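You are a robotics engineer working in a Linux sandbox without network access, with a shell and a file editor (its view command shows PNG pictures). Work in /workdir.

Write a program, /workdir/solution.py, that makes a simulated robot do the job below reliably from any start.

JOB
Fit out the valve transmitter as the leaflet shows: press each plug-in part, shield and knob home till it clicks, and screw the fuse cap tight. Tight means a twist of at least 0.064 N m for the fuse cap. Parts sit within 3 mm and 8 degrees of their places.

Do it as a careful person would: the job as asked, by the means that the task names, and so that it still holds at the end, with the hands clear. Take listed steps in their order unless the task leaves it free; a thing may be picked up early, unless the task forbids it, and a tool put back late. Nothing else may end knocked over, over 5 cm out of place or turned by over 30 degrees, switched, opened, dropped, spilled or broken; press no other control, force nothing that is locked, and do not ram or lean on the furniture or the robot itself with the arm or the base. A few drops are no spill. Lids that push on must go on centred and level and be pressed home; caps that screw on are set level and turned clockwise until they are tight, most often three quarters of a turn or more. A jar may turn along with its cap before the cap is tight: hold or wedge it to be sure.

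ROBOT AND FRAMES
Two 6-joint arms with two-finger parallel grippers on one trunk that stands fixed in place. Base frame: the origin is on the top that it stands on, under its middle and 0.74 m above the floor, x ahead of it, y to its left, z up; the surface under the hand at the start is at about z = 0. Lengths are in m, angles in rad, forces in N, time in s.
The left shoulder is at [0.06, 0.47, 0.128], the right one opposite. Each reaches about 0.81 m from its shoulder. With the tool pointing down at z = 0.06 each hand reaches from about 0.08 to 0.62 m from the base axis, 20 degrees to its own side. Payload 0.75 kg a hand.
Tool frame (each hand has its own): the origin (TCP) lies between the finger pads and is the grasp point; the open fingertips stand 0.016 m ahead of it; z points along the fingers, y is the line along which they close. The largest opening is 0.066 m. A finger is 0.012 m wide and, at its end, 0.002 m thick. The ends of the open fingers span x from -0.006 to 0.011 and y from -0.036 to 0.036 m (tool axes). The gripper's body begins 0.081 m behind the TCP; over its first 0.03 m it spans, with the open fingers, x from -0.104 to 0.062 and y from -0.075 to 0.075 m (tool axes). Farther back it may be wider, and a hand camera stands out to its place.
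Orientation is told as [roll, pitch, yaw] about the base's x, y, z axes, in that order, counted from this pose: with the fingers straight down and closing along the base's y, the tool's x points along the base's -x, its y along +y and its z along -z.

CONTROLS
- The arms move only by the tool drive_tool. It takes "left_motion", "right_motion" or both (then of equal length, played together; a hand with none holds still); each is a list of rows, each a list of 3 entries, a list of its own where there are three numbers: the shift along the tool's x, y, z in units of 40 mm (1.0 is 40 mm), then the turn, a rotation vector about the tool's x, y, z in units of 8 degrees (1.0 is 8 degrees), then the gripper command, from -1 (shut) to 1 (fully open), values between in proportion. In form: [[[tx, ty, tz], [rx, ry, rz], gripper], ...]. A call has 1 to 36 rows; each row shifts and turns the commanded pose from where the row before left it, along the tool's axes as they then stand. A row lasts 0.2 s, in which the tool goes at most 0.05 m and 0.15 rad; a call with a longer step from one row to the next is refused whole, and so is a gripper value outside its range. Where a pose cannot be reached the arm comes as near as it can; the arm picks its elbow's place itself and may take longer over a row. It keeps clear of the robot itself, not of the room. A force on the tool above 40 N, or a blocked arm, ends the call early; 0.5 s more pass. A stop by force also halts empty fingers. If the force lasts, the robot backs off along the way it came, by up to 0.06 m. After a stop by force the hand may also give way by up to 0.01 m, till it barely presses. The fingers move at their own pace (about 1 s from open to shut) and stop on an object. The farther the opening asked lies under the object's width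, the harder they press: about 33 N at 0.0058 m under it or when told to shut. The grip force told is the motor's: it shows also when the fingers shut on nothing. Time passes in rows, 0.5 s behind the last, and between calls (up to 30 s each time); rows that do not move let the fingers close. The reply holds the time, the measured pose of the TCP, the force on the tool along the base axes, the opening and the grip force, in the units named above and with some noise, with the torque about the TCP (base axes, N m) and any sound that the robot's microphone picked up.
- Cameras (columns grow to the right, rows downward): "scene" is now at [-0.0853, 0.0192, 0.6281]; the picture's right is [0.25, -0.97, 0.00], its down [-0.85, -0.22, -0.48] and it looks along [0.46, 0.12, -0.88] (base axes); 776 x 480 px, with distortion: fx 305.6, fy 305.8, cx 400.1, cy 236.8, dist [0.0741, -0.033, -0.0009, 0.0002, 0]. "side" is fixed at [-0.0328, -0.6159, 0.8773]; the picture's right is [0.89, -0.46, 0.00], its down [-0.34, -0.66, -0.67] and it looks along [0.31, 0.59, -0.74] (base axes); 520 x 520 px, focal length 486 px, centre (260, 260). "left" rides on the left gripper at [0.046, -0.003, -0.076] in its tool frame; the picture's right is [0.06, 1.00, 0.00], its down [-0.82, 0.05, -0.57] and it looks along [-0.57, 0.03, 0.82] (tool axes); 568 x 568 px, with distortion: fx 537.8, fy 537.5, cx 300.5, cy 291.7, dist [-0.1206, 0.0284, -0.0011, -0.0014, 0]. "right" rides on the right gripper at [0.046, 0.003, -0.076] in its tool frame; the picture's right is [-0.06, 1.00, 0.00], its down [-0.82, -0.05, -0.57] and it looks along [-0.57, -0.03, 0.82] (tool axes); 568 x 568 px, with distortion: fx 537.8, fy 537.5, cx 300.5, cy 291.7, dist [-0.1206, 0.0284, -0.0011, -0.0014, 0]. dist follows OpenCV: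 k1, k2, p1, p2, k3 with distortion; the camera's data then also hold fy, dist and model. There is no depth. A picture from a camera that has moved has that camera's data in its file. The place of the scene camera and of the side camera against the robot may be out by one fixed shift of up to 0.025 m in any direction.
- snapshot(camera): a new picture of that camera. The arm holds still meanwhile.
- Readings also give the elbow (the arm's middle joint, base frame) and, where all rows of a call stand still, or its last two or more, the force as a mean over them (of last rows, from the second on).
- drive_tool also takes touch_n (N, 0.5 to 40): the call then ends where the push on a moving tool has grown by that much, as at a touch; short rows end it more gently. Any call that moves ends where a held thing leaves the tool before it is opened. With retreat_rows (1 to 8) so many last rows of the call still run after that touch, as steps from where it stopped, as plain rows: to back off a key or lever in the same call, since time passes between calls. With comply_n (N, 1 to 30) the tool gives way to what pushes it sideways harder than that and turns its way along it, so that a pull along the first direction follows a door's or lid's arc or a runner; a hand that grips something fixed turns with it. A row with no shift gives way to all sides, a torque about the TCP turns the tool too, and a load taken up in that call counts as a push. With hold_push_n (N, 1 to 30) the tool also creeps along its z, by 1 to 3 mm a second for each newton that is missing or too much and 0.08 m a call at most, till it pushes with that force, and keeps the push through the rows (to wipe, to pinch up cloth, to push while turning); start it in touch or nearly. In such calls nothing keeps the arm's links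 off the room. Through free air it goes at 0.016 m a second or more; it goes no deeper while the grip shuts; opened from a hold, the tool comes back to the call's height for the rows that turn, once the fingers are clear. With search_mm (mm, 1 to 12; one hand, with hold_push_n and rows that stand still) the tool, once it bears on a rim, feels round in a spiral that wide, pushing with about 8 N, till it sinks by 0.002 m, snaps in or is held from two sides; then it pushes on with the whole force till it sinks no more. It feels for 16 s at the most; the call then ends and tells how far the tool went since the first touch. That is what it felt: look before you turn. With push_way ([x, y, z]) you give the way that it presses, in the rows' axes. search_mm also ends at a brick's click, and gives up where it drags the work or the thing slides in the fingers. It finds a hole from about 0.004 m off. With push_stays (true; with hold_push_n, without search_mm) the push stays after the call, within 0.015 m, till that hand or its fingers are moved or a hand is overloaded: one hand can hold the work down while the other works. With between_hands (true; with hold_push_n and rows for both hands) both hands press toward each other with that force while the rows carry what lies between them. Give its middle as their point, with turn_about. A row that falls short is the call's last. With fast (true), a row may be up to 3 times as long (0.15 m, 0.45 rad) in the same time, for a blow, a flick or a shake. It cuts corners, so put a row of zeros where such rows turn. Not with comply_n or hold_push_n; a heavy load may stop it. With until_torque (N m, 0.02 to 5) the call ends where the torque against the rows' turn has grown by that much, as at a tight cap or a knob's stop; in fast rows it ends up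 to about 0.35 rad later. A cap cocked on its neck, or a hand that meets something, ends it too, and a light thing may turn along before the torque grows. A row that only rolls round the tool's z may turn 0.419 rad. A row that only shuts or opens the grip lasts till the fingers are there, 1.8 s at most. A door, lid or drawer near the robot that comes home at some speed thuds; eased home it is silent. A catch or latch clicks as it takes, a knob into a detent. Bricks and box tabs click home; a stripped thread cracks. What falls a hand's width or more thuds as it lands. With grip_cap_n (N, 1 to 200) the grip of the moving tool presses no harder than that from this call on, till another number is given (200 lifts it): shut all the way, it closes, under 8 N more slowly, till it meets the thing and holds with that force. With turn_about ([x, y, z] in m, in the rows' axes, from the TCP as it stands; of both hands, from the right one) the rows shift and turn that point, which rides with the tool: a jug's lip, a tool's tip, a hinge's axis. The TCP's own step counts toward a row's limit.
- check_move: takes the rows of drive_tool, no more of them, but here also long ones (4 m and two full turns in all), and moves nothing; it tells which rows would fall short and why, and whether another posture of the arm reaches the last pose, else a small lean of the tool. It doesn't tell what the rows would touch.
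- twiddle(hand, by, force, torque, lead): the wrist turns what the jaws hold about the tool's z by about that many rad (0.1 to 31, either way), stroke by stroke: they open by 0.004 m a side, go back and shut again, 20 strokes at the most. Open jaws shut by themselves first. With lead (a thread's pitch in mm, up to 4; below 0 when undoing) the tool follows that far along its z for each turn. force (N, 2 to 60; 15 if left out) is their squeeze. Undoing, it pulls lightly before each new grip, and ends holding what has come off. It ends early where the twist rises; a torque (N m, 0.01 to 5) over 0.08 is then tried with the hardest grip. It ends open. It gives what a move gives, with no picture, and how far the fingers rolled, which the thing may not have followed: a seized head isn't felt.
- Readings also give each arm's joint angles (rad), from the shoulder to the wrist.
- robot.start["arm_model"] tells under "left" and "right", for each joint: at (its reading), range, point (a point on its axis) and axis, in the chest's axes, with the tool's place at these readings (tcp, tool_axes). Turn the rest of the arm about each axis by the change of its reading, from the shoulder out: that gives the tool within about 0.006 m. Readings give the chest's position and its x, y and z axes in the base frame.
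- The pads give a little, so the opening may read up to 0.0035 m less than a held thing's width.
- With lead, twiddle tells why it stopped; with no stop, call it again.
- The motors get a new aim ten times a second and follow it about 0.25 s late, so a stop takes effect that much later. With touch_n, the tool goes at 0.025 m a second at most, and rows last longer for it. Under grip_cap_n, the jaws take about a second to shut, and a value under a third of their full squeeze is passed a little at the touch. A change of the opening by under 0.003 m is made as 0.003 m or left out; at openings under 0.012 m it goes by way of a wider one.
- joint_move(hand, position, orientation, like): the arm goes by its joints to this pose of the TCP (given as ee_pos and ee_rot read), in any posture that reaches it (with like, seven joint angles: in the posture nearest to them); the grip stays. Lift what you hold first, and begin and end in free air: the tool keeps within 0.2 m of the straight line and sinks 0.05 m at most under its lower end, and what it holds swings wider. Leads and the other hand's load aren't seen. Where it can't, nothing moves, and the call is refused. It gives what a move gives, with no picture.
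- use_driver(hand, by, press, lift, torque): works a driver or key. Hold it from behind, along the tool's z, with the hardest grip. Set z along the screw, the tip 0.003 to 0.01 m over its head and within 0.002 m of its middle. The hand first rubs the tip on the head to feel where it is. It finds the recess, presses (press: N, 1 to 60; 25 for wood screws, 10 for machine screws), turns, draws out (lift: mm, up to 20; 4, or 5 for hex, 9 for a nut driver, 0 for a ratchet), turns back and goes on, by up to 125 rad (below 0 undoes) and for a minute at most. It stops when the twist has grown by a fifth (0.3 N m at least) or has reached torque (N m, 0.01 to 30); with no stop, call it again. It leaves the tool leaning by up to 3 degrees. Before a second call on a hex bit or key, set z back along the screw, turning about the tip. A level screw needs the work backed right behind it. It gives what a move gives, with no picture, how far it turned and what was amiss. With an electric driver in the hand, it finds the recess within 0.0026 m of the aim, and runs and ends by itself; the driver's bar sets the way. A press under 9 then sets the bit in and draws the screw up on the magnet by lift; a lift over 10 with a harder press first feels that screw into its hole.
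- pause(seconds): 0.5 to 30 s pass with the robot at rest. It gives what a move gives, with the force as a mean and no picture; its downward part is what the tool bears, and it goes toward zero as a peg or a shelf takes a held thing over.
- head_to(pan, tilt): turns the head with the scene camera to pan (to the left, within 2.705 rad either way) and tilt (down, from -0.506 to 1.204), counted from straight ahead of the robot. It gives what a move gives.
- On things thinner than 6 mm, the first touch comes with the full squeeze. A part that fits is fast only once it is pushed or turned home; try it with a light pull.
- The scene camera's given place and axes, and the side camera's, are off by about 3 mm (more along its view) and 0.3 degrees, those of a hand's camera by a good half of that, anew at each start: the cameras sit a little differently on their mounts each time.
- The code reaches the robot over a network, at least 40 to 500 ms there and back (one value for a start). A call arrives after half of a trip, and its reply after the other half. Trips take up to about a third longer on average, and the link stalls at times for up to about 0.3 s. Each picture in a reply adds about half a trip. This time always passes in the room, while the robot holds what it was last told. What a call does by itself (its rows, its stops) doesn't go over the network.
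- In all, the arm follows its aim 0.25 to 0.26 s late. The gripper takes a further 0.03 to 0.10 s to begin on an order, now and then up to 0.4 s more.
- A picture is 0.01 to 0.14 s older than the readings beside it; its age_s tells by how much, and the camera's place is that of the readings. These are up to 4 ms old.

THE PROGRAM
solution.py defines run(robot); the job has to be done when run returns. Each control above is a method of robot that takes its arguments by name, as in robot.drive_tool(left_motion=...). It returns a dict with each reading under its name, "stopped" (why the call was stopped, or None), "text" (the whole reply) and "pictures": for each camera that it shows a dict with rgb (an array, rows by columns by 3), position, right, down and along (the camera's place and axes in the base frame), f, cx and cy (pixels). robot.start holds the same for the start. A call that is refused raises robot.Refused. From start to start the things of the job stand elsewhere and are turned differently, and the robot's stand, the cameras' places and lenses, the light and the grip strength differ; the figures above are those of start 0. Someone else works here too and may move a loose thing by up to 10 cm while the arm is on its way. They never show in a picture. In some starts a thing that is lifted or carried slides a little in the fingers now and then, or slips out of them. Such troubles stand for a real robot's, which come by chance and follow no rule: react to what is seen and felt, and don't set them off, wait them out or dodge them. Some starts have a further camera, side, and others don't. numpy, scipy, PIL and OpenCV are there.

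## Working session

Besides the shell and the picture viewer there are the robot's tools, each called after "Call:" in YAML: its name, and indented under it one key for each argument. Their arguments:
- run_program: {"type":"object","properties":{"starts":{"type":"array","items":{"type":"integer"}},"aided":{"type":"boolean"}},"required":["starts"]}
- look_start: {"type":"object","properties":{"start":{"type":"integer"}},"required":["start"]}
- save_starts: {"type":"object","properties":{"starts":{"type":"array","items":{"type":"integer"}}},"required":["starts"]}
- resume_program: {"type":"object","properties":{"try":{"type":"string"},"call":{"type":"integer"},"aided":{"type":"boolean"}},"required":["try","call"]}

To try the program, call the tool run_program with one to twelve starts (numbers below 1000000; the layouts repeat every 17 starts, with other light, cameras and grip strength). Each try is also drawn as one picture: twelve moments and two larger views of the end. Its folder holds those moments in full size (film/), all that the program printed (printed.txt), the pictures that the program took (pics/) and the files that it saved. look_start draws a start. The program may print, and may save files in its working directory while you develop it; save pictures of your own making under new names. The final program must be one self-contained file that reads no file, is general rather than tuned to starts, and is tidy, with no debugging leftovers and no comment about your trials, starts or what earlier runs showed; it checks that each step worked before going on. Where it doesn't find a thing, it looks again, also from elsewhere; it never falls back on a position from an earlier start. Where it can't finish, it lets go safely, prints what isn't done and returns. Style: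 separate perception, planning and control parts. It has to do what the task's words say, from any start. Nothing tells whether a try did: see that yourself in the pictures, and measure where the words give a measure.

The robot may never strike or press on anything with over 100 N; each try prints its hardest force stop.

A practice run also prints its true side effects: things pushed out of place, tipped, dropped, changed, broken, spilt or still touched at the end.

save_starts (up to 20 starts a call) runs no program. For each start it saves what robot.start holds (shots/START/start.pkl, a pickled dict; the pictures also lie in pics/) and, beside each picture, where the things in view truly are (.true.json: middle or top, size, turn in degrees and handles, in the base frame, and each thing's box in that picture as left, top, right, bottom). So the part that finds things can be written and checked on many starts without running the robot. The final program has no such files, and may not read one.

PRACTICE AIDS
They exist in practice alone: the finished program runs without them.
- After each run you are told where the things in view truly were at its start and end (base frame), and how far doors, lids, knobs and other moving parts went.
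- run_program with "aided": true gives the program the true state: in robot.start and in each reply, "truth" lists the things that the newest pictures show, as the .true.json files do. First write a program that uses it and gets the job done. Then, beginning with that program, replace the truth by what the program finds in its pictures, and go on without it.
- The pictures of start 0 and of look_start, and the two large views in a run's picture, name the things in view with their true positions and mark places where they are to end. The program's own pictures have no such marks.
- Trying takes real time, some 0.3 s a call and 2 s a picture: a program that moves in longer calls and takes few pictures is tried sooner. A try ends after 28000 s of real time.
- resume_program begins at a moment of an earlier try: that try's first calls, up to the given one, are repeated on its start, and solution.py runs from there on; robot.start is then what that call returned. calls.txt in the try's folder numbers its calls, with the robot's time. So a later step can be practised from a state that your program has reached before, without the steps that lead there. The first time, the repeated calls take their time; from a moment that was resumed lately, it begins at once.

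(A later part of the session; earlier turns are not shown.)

View /workdir/tmp/a.png

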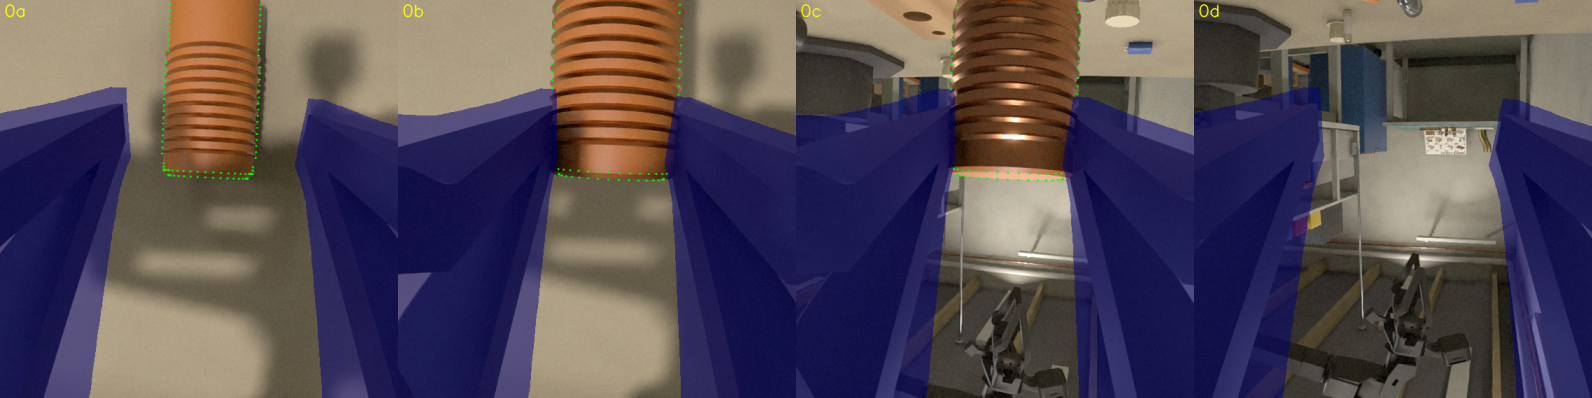

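```bash
cd /workdir && wc -l src/*.py dev/*.py
```

```text
   113 src/a_geometry.py
   121 src/b_robot.py
    99 src/c_outline.py
    97 src/d_chassis.py
   213 src/e_parts.py
   199 src/f_vision.py
   129 src/h_calibration.py
   242 src/i_detect.py
    65 src/k_bench.py
   155 src/m_paths.py
    70 src/n_views.py
   108 src/o_grasps.py
   144 src/r_arm.py
   130 src/t_crew.py
    18 dev/ba.py
    21 dev/build.py
     8 dev/cal1.py
    24 dev/chas.py
    42 dev/data.py
   109 dev/edge.py
    70 dev/kin.py
  1891 dev/lib.py
    18 dev/mont.py
    14 dev/rec.py
     9 dev/state.py
    11 dev/t1.py
    21 dev/t10.py
    33 dev/t11.py
    34 dev/t12.py
    12 dev/t13.py
     3 dev/t14.py
    19 dev/t15.py
    13 dev/t16.py
    21 dev/t17.py
    17 dev/t18.py
    12 dev/t2.py
    26 dev/t3.py
    15 dev/t4.py
    17 dev/t5.py
    18 dev/t6.py
    55 dev/t7.py
    31 dev/t8.py
    21 dev/t9.py
    19 dev/truth.py
     4 dev/v.py
    32 dev/x1.py
    23 dev/x2.py
    46 dev/x3.py
     9 dev/x4.py
    14 dev/x5.py
    65 dev/x6.py
  4700 total
```

```bash
cd /workdir && cat src/a_geometry.py src/b_robot.py
```

```text
"""Fits out the valve transmitter with both arms.

Parts of the program: geometry, descriptions of the robot and of the things,
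perception, planning, control, and the job that ties them together.
Lengths are in metres and angles in radians, except in tables marked as mm.
"""
import itertools
from dataclasses import dataclass, field

import cv2
import numpy as np
from scipy.optimize import least_squares, linear_sum_assignment
from scipy.spatial.transform import Rotation

MM = 0.001
DEG = np.pi / 180
X, Y, Z = range(3)
UP = np.array([0.0, 0.0, 1.0])


# ======================================================================
# Geometry: poses are 4 x 4 matrices, and may be stacked
# ======================================================================

def shift(x=0.0, y=0.0, z=0.0):
    x, y, z = np.broadcast_arrays(x, y, z)
    pose = np.tile(np.eye(4), x.shape + (1, 1))
    pose[..., 0, 3], pose[..., 1, 3], pose[..., 2, 3] = x, y, z
    return pose


def spin(axis, angle):
    angle = np.asarray(angle, float)
    i, j = (axis + 1) % 3, (axis + 2) % 3
    pose = np.tile(np.eye(4), angle.shape + (1, 1))
    pose[..., i, i] = pose[..., j, j] = np.cos(angle)
    pose[..., j, i] = np.sin(angle)
    pose[..., i, j] = -np.sin(angle)
    return pose


def make_pose(axes, place):
    pose = np.eye(4)
    pose[:3, :3], pose[:3, 3] = axes, place
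    return pose


def inverse(pose):
    result = np.zeros_like(pose)
    result[..., :3, :3] = np.swapaxes(pose[..., :3, :3], -1, -2)
    result[..., :3, 3:] = -result[..., :3, :3] @ pose[..., :3, 3:]
    result[..., 3, 3] = 1
    return result


def move_points(pose, points):
    """Points (n, 3) carried by a pose, or by each pose of a stack."""
    return points @ np.swapaxes(pose[..., :3, :3], -1, -2) + pose[..., None, :3, 3]


def from_vector(vector):
    """The pose for a shift and a rotation vector, six numbers in all."""
    return make_pose(cv2.Rodrigues(np.array(vector[3:], float))[0], vector[:3])


def to_vector(pose):
    return np.r_[pose[:3, 3], Rotation.from_matrix(pose[:3, :3]).as_rotvec()]


def unit(vector):
    return vector / (np.linalg.norm(vector, axis=-1, keepdims=True) + 1e-12)


def angle_between(a, b):
    return np.arctan2(np.linalg.norm(np.cross(a, b)), np.dot(a, b))


def aligned(pose, axis, direction, about=None):
    """The pose turned the shortest way until one of its axes lies along a direction."""
    about = pose[:3, 3] if about is None else about
    turn = unit(np.cross(pose[:3, axis], direction)) * angle_between(pose[:3, axis], direction)
    return shift(*about) @ from_vector(np.r_[0, 0, 0, turn]) @ shift(*-about) @ pose


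def blend(start, end, share):
    """The pose a share of the straight way from start to end."""
    return start @ from_vector(share * to_vector(inverse(start) @ end))


class Solid:
    """A box, or a cylinder round its own z axis, that the arms keep clear of."""

    def __init__(self, pose, half, is_round=False):
        self.pose, self.half, self.is_round = pose, np.array(half, float), is_round
        self.extent = np.abs(pose[:3, :3]) @ self.half

    @classmethod
    def box(cls, frame, xs, ys, zs):
        bounds = np.array([xs, ys, zs])
        return cls(frame @ shift(*bounds.mean(1)), np.abs(bounds[:, 1] - bounds[:, 0]) / 2)

    @classmethod
    def post(cls, frame, radius, bottom, top):
        return cls(frame @ shift(z=(bottom + top) / 2), (radius, radius, (top - bottom) / 2), True)

    def distance(self, points):
        """Signed distance of points from the surface."""
        local = np.abs((points - self.pose[:3, 3]) @ self.pose[:3, :3])
        if self.is_round:
            beyond = np.stack([np.hypot(local[..., 0], local[..., 1]), local[..., 2]], -1) - self.half[1:]
        else:
            beyond = local - self.half
        return np.linalg.norm(np.maximum(beyond, 0), axis=-1) + np.minimum(beyond.max(-1), 0)


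# ======================================================================
# The robot: kinematics and outline
# ======================================================================

SIDES = ("left", "right")
OTHER_SIDE = {"left": "right", "right": "left"}
SHOULDER = {"left": np.array([0.06, 0.47, 0.128]), "right": np.array([0.06, -0.47, 0.128])}
JOINT_SIGN = {"left": np.array([-1.0, 1, 1, -1, 1, -1]), "right": np.ones(6)}
ELBOW = (0.05955, 0.0, 0.3)
FOREARM = 0.3
HAND = 0.1997
FULL_OPENING = 0.066
FINGERS_DOWN = np.diag([-1.0, 1.0, -1.0, 1.0])
# The wrist is only ever bent one way, so that no path crosses its straight posture.
JOINT_RANGE = {
    "left": np.array([(-1.335, -1.3, 0.3, -3.0, 0.25, -3.0), (1.1, 1.18, 2.95, 3.0, 2.17, 3.0)]),
    "right": np.array([(-1.1, -1.3, 0.3, -3.0, 0.25, -3.0), (1.335, 1.18, 2.95, 3.0, 2.17, 3.0)])}


class Kinematics:
    """An arm's links; `seating` is how its base is shifted and tilted from where it should be."""

    def __init__(self, side, seating=np.eye(4)):
        self.side = side
        self.base = shift(*SHOULDER[side]) @ seating

    def links(self, q):
        """Poses of the upper arm, the forearm and the tool at joint angles q (..., 6)."""
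        upper = self.base @ spin(Z, q[..., 0]) @ spin(Y, q[..., 1])
        fore = upper @ shift(*ELBOW) @ spin(Y, q[..., 2] - np.pi / 2)
        wrist = fore @ shift(x=FOREARM) @ spin(X, q[..., 3]) @ spin(Y, q[..., 4]) @ spin(X, q[..., 5])
        return upper, fore, wrist @ shift(x=HAND) @ spin(Y, np.pi / 2)

    def tool(self, q):
        return self.links(q)[2]

    def joints(self, tool):
        """Joint angles for tool poses; nan where the wrist is out of reach."""
        tool = inverse(self.base) @ tool
        wrist = tool[..., :3, 3] - HAND * tool[..., :3, Z]
        out = np.hypot(wrist[..., X], wrist[..., Y])
        span = np.hypot(out, wrist[..., Z])
        upper, slant = np.hypot(ELBOW[X], ELBOW[Z]), np.arctan2(ELBOW[X], ELBOW[Z])
        with np.errstate(invalid="ignore", divide="ignore"):
            at_shoulder = np.arccos((upper ** 2 + span ** 2 - FOREARM ** 2) / (2 * upper * span))
            at_elbow = np.arccos((upper ** 2 + FOREARM ** 2 - span ** 2) / (2 * upper * FOREARM))
            waist = np.arctan2(wrist[..., Y], wrist[..., X])
            shoulder = np.pi / 2 - np.arctan2(wrist[..., Z], out) - at_shoulder - slant
            elbow = np.pi - at_elbow + slant
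            rest = inverse(spin(Z, waist) @ spin(Y, shoulder + elbow - np.pi / 2)) @ tool @ spin(Y, -np.pi / 2)
            return np.stack([waist, shoulder, elbow, np.arctan2(rest[..., 1, 0], -rest[..., 2, 0]),
                             np.arccos(np.clip(rest[..., 0, 0], -1, 1)),
                             np.arctan2(rest[..., 0, 1], rest[..., 0, 2])], -1)

    def axes(self, q):
        """Direction of each joint's axis, and a point on it."""
        upper, fore, tool = self.links(q)
        wrist = (fore @ shift(x=FOREARM))[:3, 3]
        pitch = (fore @ spin(X, q[3]))[:3, Y]
        axes = np.array([self.base[:3, Z], upper[:3, Y], fore[:3, Y], fore[:3, X], pitch, tool[:3, Z]])
        return axes, np.array([upper[:3, 3], upper[:3, 3], fore[:3, 3], wrist, wrist, wrist])

    def jacobian(self, q, point):
        """Shift of a point on the tool, and the tool's turn, per radian of each joint."""
        axes, origins = self.axes(q)
        return np.c_[np.cross(axes, point - origins), axes].T

    def gravity_torque(self, q):
        upper, fore, tool = self.links(q)
        axes, origins = self.axes(q)
        links = ((0.79, upper @ (0.02, 0, 0.2, 1), 2), (0.85, fore @ (0.2, 0, 0, 1), 3),
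                 (0.75, tool @ (-0.008, 0, -0.105, 1), 6))
        torque = np.zeros(6)
        for mass, centre, carriers in links:
            moments = np.cross(centre[:3] - origins, -9.81 * mass * UP)
            torque[:carriers] += (moments * axes).sum(1)[:carriers]
        return torque


NOMINAL = {side: Kinematics(side) for side in SIDES}


def ball_row(start, end, count, radius):
    return np.c_[np.linspace(start, end, count), np.full(count, radius)]


# A finger's cross-sections in the tool frame (mm): z, least x, most x, thickness.
FINGER = np.array([(16, -6, 11, 2), (12, -6, 11.5, 3.8), (8, -6, 12, 5.5), (4, -6.5, 12.5, 7.3), (0, -7, 13, 9),
                   (-5, -9.5, 14, 11), (-11, -12, 15, 14), (-20, -17, 17, 18), (-30, -22, 22, 22),
                   (-41, -28, 27, 26), (-55, -30, 30, 27), (-70, -30, 30, 27)]) * MM
# Balls (x, y, z, radius) that cover the links, with the clearance they are to keep.
UPPER_ARM_BALLS = ball_row((0, 0, 0.11), (0, 0, 0.29), 5, 0.052)
FOREARM_BALLS = np.r_[ball_row((0, 0, 0), (0.06, 0, 0), 2, 0.06), ball_row((0.11, 0, 0), (0.3, 0, 0), 6, 0.047)]
GRIPPER_BALLS = np.concatenate([
    ball_row((-0.014, -0.066, -0.087), (-0.014, 0.066, -0.087), 8, 0.019),
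    ball_row((0.012, -0.066, -0.087), (0.012, 0.066, -0.087), 8, 0.019),
    ball_row((0.054, 0, -0.085), (0.03, 0, -0.1), 2, 0.02),
    ball_row((-0.093, -0.012, -0.106), (-0.093, 0.012, -0.106), 2, 0.022),
    ball_row((-0.082, 0, -0.124), (-0.05, 0, -0.122), 2, 0.034),
    ball_row((-0.01, 0, -0.12), (0, 0, -0.17), 3, 0.04)])


def finger_balls(opening):
    rows = []
    for z, least, most, thickness in FINGER:
        radius = thickness / 2
        for sign in (-1, 1):
            y = sign * (opening / 2 + radius)
            ends = (least + radius, y, min(z, 0.015)), (most - radius, y, min(z, 0.015))
            rows.append(ball_row(*ends, 3, radius))
    return np.concatenate(rows)


def base_solids(side):
    foot = shift(*SHOULDER[side][:2])
    return [Solid.post(foot, 0.115, 0, 0.035), Solid.post(foot, 0.093, 0, 0.18)]


POLE_SOLIDS = [Solid.post(shift(), 0.06, 0, 0.05), Solid.post(shift(), 0.04, 0, 0.8)]
```

```bash
cd /workdir && cat src/d_chassis.py src/e_parts.py
```

```text
# ======================================================================
# The transmitter, in mm: x to the back, y to the left, z up from its top
# ======================================================================

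DECK_HEIGHT = 0.051
CHAMFER = 1.45
BODY = (-94.8, -149.9, -44.3), (94.8, 149.9, 0)
FOOTPRINT = (-94.8, -149.9, -50), BODY[1]
TRANSFORMER = (29.7, 63, -2), (74.8, 136.6, 60)
TRANSFORMER_BELLS = (18.3, 72.8, 10), (86.3, 126.8, 50)
# x, y, outer radius, inner radius, height
COIL_SOCKET = (56, -114, 18.85, 15.35, 17)
OUTPUT_SOCKETS = [(56, y, 20.55, 16.7, 19) for y in (18, -48)]
SMALL_SOCKETS = [(-6, y, 13.5, 10.85, 16) for y in (18, -40, -98)]
FUSE_HOLDER = (-12, 124, 8.9, 5.5, 21.9)
SHAFTS = [(-64, y, 3, 0, 15) for y in (-50, -112)]
ROUND_SOCKETS = [COIL_SOCKET, *OUTPUT_SOCKETS, *SMALL_SOCKETS, FUSE_HOLDER]
# x, y, inner half sizes along x and y, wall, height
RELAY_SOCKET = (-12, 72, 14.35, 14.35, 3.05, 12.8)
CRYSTAL_SOCKETS = {colour: (-62, y, 4.85, 9.85, 3.1, 10) for colour, y in (("red", 118), ("yellow", 68), ("blue", 18))}
SQUARE_SOCKETS = [RELAY_SOCKET, *CRYSTAL_SOCKETS.values()]


def chassis_outline():
    outline = Outline()
    outline.block(*BODY, 3, 8)
    outline.block(*TRANSFORMER, 4.7, 5.5)
    outline.box(*TRANSFORMER_BELLS)
    for x, y, outer, inner, height in ROUND_SOCKETS:
        for z, radius in ((height, outer), (height - CHAMFER, inner), (0, outer), (0, inner)):
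            outline.circle(x, y, z, radius, int(1.7 * outer))
        outline.flank(x, y, (outer, 0), (outer, height), 3)
        outline.tube(x, y, 0, height - CHAMFER, inner, outer)
        outline.tube(x, y, 0, height, inner + CHAMFER, outer)
    for x, y, half_x, half_y, wall, height in SQUARE_SOCKETS:
        for z, grown in ((height, wall), (height - CHAMFER, 0), (0, wall), (0, 0)):
            outline.rectangle(x, y, z, half_x + grown, half_y + grown)
        left, right, back, front = y + half_y + wall, y - half_y - wall, x + half_x + wall, x - half_x - wall
        for thickness, top in ((wall, height - CHAMFER), (wall - CHAMFER, height)):
            outline.box((front, right, 0), (front + thickness, left, top))
            outline.box((back - thickness, right, 0), (back, left, top))
            outline.box((front, right, 0), (back, right + thickness, top))
            outline.box((front, left - thickness, 0), (back, left, top))
    for x, y, radius, _, height in SHAFTS:
        outline.circle(x, y, height, radius, 8)
        outline.flank(x, y, (radius, 3), (radius, height), 3)
        outline.tube(x, y, 0, height, 0, radius)
    return outline


CHASSIS_OUTLINE = chassis_outline()

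# What stands round the transmitter, in the same frame: corners of boxes.
RACKS = [((-72, 180, -50), (72, 330, -28.5)), ((-87, -359.5, -50), (17, -179.5, -33))]
WALLS = [((-700, 610, -50), (700, 900, 900)), ((395, -900, -50), (700, 900, 900))]
TABLE = (-390, -600), (380, 600)
# The leaflet's frame lies at the middle of its lower edge, x up the sheet.
LEAFLET_SIZE = 300, 420
LEAFLET_LEAN = 60 * DEG


def box_solid(frame, corners):
    return Solid.box(frame, *np.transpose(corners) * MM)


def chassis_solids(chassis):
    boxes = [FOOTPRINT, TRANSFORMER, TRANSFORMER_BELLS, *RACKS, *WALLS]
    boxes += [((x - half_x - wall, y - half_y - wall, 0), (x + half_x + wall, y + half_y + wall, height))
              for x, y, half_x, half_y, wall, height in SQUARE_SOCKETS]
    posts = [Solid.post(chassis @ shift(x * MM, y * MM), outer * MM, 0, height * MM)
             for x, y, outer, _, height in ROUND_SOCKETS + SHAFTS]
    return [box_solid(chassis, corners) for corners in boxes] + posts


def leaflet_solid(leaflet, margin=4):
    length, width = LEAFLET_SIZE
    return box_solid(leaflet, ((-10, -width / 2 - margin, -170), (length + margin, width / 2 + margin, margin)))


def screen_outline(boxes):
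    outline = Outline()
    for corners in boxes:
        outline.box(*corners)
    return outline


def leaflet_outline():
    length, width = LEAFLET_SIZE
    outline = screen_outline([((1, 1 - width / 2, -170), (length - 1, width / 2 - 1, -1))])
    outline.rectangle(length / 2, 0, 0, length / 2, width / 2, 6)
    return outline


LEAFLET_OUTLINE = leaflet_outline()
BULK_OUTLINE = screen_outline([FOOTPRINT, TRANSFORMER, TRANSFORMER_BELLS, *RACKS])


# ======================================================================
# The parts, in mm: the origin at the middle of the foot, z up the part
# ======================================================================

def turned_outline(profile, circles, cores):
    """A round part from its profile of (radius, height) pairs, its circular edges and its opaque lengths."""
    outline = Outline()
    for lower, upper in zip(profile, profile[1:]):
        if upper[1] - lower[1] > 1.8:
            outline.flank(0, 0, lower, upper, int(np.hypot(*np.subtract(upper, lower)) / 2.2) + 1)
    for radius, height in circles:
        outline.circle(0, 0, height, radius, int(2.4 * radius) + 4)
    for radius, bottom, top in cores:
        outline.tube(0, 0, bottom, top, 0, radius)
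    return outline


def valve_outline(profile, circles, cores, plate):
    radius, bottom, top = plate
    outline = turned_outline(profile, circles, cores + [plate])
    outline.flank(0, 0, (radius, bottom + 2), (radius, top - 2), int((top - bottom) / 4))
    return outline


def can_outline(half_x, half_y, height, seam=None):
    outline = Outline()
    outline.block((-half_x, -half_y, 0), (half_x, half_y, height), 1.5, 1.8)
    if seam:
        outline.rectangle(0, 0, seam, half_x, half_y, 3)
    return outline


def marks_on(body, pins=(), pin_length=0, ring=None):
    """Details that show at one end of a part only: pins at (x, y) places, or a ring (radius, height)."""
    outline = Outline()
    outline.tubes, outline.boxes = body.tubes, body.boxes
    for x, y in pins:
        outline.line((x, y, -0.8), (x, y, -pin_length), 4)
    if ring:
        outline.circle(0, 0, ring[1], ring[0], 20)
    return outline


def pin_ring(radius):
    return [(radius * np.cos(angle), radius * np.sin(angle)) for angle in np.arange(16) * np.pi / 8]


@dataclass
class Kind:
    """What a kind of part looks like and where it can be held."""
    name: str
    half: tuple         # half its size along x and y
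    height: float
    pins: float
    is_round: bool
    lies: bool          # how it is usually found
    outline: Outline
    colours: list       # (from height, to height, colour)
    marks: Outline = None


# Colours as the logarithm of red to green, blue to green and brightness, against the table's; then the leeway of each.
ORANGE = (0.51, -0.41, -0.43), (0.14, 0.17, 0.4)
BROWN = (0.19, 0.02, -0.9), (0.1, 0.1, 0.35)
GLASS = (-0.09, 0.17, -0.42), (0.05, 0.06, 0.25)
SILVER = (-0.07, 0.18, 0.2), (0.05, 0.06, 0.5)
BLACK = (-0.06, 0.15, -1.0), (0.08, 0.09, 0.4)
GREEN = (-0.74, -0.32, -0.5), (0.35, 0.2, 0.35)
STEEL = (-0.05, 0.15, -0.1), (0.05, 0.08, 0.45)
MAROON = (0.76, 0.14, -0.42), (0.3, 0.1, 0.45)
CREAM = (-0.02, 0.02, 0.41), (0.05, 0.07, 0.35)
CRYSTAL_COLOURS = {"red": ((0.87, 0.12, -0.43), (0.35, 0.1, 0.45)), "yellow": ((0.1, -0.95, 0), (0.08, 0.45, 0.45)),
                   "blue": ((-0.41, 0.8, -0.3), (0.25, 0.3, 0.45))}


def describe_kinds():
    coil = turned_outline([(15, 1.6), (15, 21), (15.7, 21), (15.7, 55), (15, 55), (15, 58.4)],
                          [(13.4, 0), (15, 1.6), (15, 58.4), (13.4, 60)], [(13.4, 0, 60), (15, 1.6, 58.4)])
    output = valve_outline([(16.4, 1.5), (16.4, 21.2), (15.7, 21.2), (18, 27.5), (18, 74), (12.9, 82.8), (6.3, 85.2),
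                            (4.4, 85.2), (4.4, 95)], [(14.9, 0), (16.4, 1.5), (16.4, 21.2), (3.9, 95.2), (15.5, 31.6),
                                                      (15.5, 68.7)],
                           [(14.9, 0, 2), (16.4, 1.5, 21.2), (3.9, 85, 95.2)], (11.1, 31.6, 68.7))
    small = valve_outline([(10.5, 1.2), (10.5, 37.5), (5.4, 44.4), (2.1, 47.7)], [(9.3, 0), (9.1, 8.2), (9.1, 33.3)],
                          [(9.3, 0, 3)], (6.7, 8.2, 33.3))
    shield = turned_outline([(15.5, 0), (15.5, 59.5)], [(15.5, 0), (15.5, 59.5)], [(15.5, 0, 59.5)])
    cooler = turned_outline([(12.9, 1), (12.9, 18)], [(12.9, 18), (12.9, 1), (8, 18)], [(12.9, 0, 18)])
    fuse = turned_outline([(5, 1), (5, 37)], [(4.3, 38), (5, 28.4), (5, 9.6), (5, 1)], [(5, 1, 37), (4.3, 0, 38)])
    cap = turned_outline([(12.3, 0), (12.3, 20), (13.1, 20), (13.1, 31)], [(12.3, 0), (13.1, 31)],
                         [(12.3, 0, 20), (13.1, 20, 31)])
    knob = turned_outline([(15.8, 0), (15.8, 2.3), (11.8, 2.3), (11.8, 21)], [(15.8, 0), (15.8, 2.3), (11.8, 21)],
                          [(15.8, 0, 2.3), (11.8, 0, 21)])
    relay, crystal = can_outline(14, 14, 37, 7), can_outline(4.5, 9.5, 24)
    crystal_pins = marks_on(crystal, [(0, side * y) for side in (-1, 1) for y in (5.5, 6.7)], 4)
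    kinds = [
        Kind("coil", (15.8, 15.8), 60, 7, True, True, coil, [(4, 56, ORANGE)], marks_on(coil, pin_ring(9), 7)),
        Kind("output valve", (18, 18), 95.2, 9, True, True, output, [(4, 18, BROWN), (35, 65, GLASS)]),
        Kind("cooler", (12.9, 12.9), 18, 0, True, False, cooler, [(16, 18, SILVER)]),
        Kind("small valve", (10.5, 10.5), 47.7, 6.5, True, True, small, [(12, 30, GLASS)],
             marks_on(small, pin_ring(6), 6.5)),
        Kind("shield", (15.5, 15.5), 59.5, 0, True, True, shield, [(5, 55, BLACK)], marks_on(shield, ring=(5.6, 59.5))),
        Kind("relay", (14, 14), 37, 7, False, True, relay, [(1.5, 5.5, BLACK), (10, 34, GREEN)]),
        Kind("fuse", (5, 5), 38, 0, True, False, fuse, [(30, 37, STEEL)]),
        Kind("fuse cap", (13.1, 13.1), 31, 0, True, False, cap, [(20, 31, MAROON)]),
        Kind("knob", (15.8, 15.8), 21, 0, True, False, knob, [(18, 21, CREAM)])]
    kinds += [Kind(name + " crystal", (4.5, 9.5), 24, 4, False, True, crystal, [(4, 20, colour)], crystal_pins)
              for name, colour in CRYSTAL_COLOURS.items()]
    return {kind.name: kind for kind in kinds}


KINDS = describe_kinds()
PART_COUNTS = {name: 1 for name in KINDS} | {"output valve": 2, "cooler": 2, "small valve": 3, "shield": 3, "knob": 2}


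def resting_pose(kind, posture):
    """A part's pose on a table, with the middle of its footprint at the origin."""
    if posture == "standing":
        return np.eye(4)
    if posture == "upside down":
        return shift(z=kind.height * MM) @ spin(X, np.pi)
    if posture == "lying":
        return shift(-kind.height / 2 * MM, 0, kind.half[X] * MM) @ spin(Y, np.pi / 2)
    return shift(-kind.height / 2 * MM, 0, kind.half[Y] * MM) @ spin(Y, np.pi / 2) @ spin(Z, np.pi / 2)


def postures_of(kind):
    """The ways in which a part can rest on the table, the usual one first."""
    postures = ["lying", "standing"] if kind.lies else ["standing", "lying"]
    if not kind.name.endswith("valve") and kind.name != "fuse":
        postures.append("upside down")
    return postures + ["on edge"] * (kind.half[X] != kind.half[Y])


def end_for_end(kind):
    """Swaps the foot and the top of a part in its own frame."""
    return shift(z=kind.height * MM) @ spin(X, np.pi)


def part_solid(kind, pose):
    bottom, top = -kind.pins * MM, kind.height * MM
    if kind.is_round:
        return Solid.post(pose, kind.half[X] * MM, bottom, top)
    return Solid.box(pose, *[(-half * MM, half * MM) for half in kind.half], (bottom, top))


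def part_balls(kind, pose):
    """Balls that cover a part."""
    radius = (kind.half[X] if kind.is_round else np.hypot(*kind.half) * 0.9) * MM
    ends = np.array([(0, 0, -kind.pins * MM + 0.6 * radius), (0, 0, kind.height * MM - 0.6 * radius)])
    return ball_row(*move_points(pose, ends), int(kind.height * MM / radius) + 2, radius)


@dataclass(eq=False)
class Part:
    kind: Kind
    pose: np.ndarray
    posture: str
    score: float = 0.0

    @property
    def middle(self):
        return (self.pose @ (0, 0, self.kind.height / 2 * MM, 1))[:3]

    def solids(self):
        return [part_solid(self.kind, self.pose)]

    def levelled(self):
        """The pose as it would be if the part rested flat on the table."""
        rest = resting_pose(self.kind, self.posture)
        footprint = aligned(self.pose @ inverse(rest), Z, UP, self.middle)
        return shift(z=-footprint[Z, 3]) @ footprint @ rest

    def overlaps(self, other):
        """Whether the two could not both be there."""
        spines = [move_points(p.pose, np.linspace(0.1, 0.9, 7)[:, None] * (0, 0, p.kind.height * MM)) for p in (self, other)]
        depth = min(self.solids()[0].distance(spines[1]).min() - min(other.kind.half) * MM,
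                    other.solids()[0].distance(spines[0]).min() - min(self.kind.half) * MM)
        return depth < -0.004


# Where the fingers may hold each kind: from height, to height, and the widths there along y and along x.
HOLDS = {"coil": (3, 58, (31, 31)), "output valve": (28, 73, (36, 36)), "cooler": (2, 18, (25.8, 25.8)),
         "small valve": (3, 37, (21, 21)), "shield": (2, 59, (31, 31)), "relay": (2, 36, (28, 28)),
         "fuse": (2, 37, (10, 10)), "fuse cap": (3, 31, (25.5, 25.5)), "knob": (5, 21, (23.5, 23.5))}
HOLDS |= {name + " crystal": (1, 23, (19, 9)) for name in CRYSTAL_COLOURS}


@dataclass
class Seat:
    """Where a part is to end: its foot, in mm on the chassis, and how far it has to be lowered from first touch."""
    kind: str
    x: float
    y: float
    z: float
    depth: float

    def pose(self, chassis):
        return chassis @ shift(self.x * MM, self.y * MM, self.z * MM)


def leaflet_steps():
    """The seats in the order in which the leaflet fills them."""
    def inside(kind, socket):
        return Seat(kind, *socket[:2], 0, socket[-1])

    seats = [inside("coil", COIL_SOCKET)] + [inside("output valve", socket) for socket in OUTPUT_SOCKETS]
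    seats += [Seat("cooler", *socket[:2], 85.2, 10) for socket in OUTPUT_SOCKETS]
    seats += [inside("small valve", socket) for socket in SMALL_SOCKETS]
    seats += [Seat("shield", *socket[:2], 0, 47.7) for socket in SMALL_SOCKETS]
    seats += [inside("relay", RELAY_SOCKET), inside("fuse", FUSE_HOLDER), Seat("fuse cap", *FUSE_HOLDER[:2], 12, 26)]
    seats += [inside(colour + " crystal", socket) for colour, socket in CRYSTAL_SOCKETS.items()]
    return seats + [inside("knob", shaft) for shaft in SHAFTS]
```

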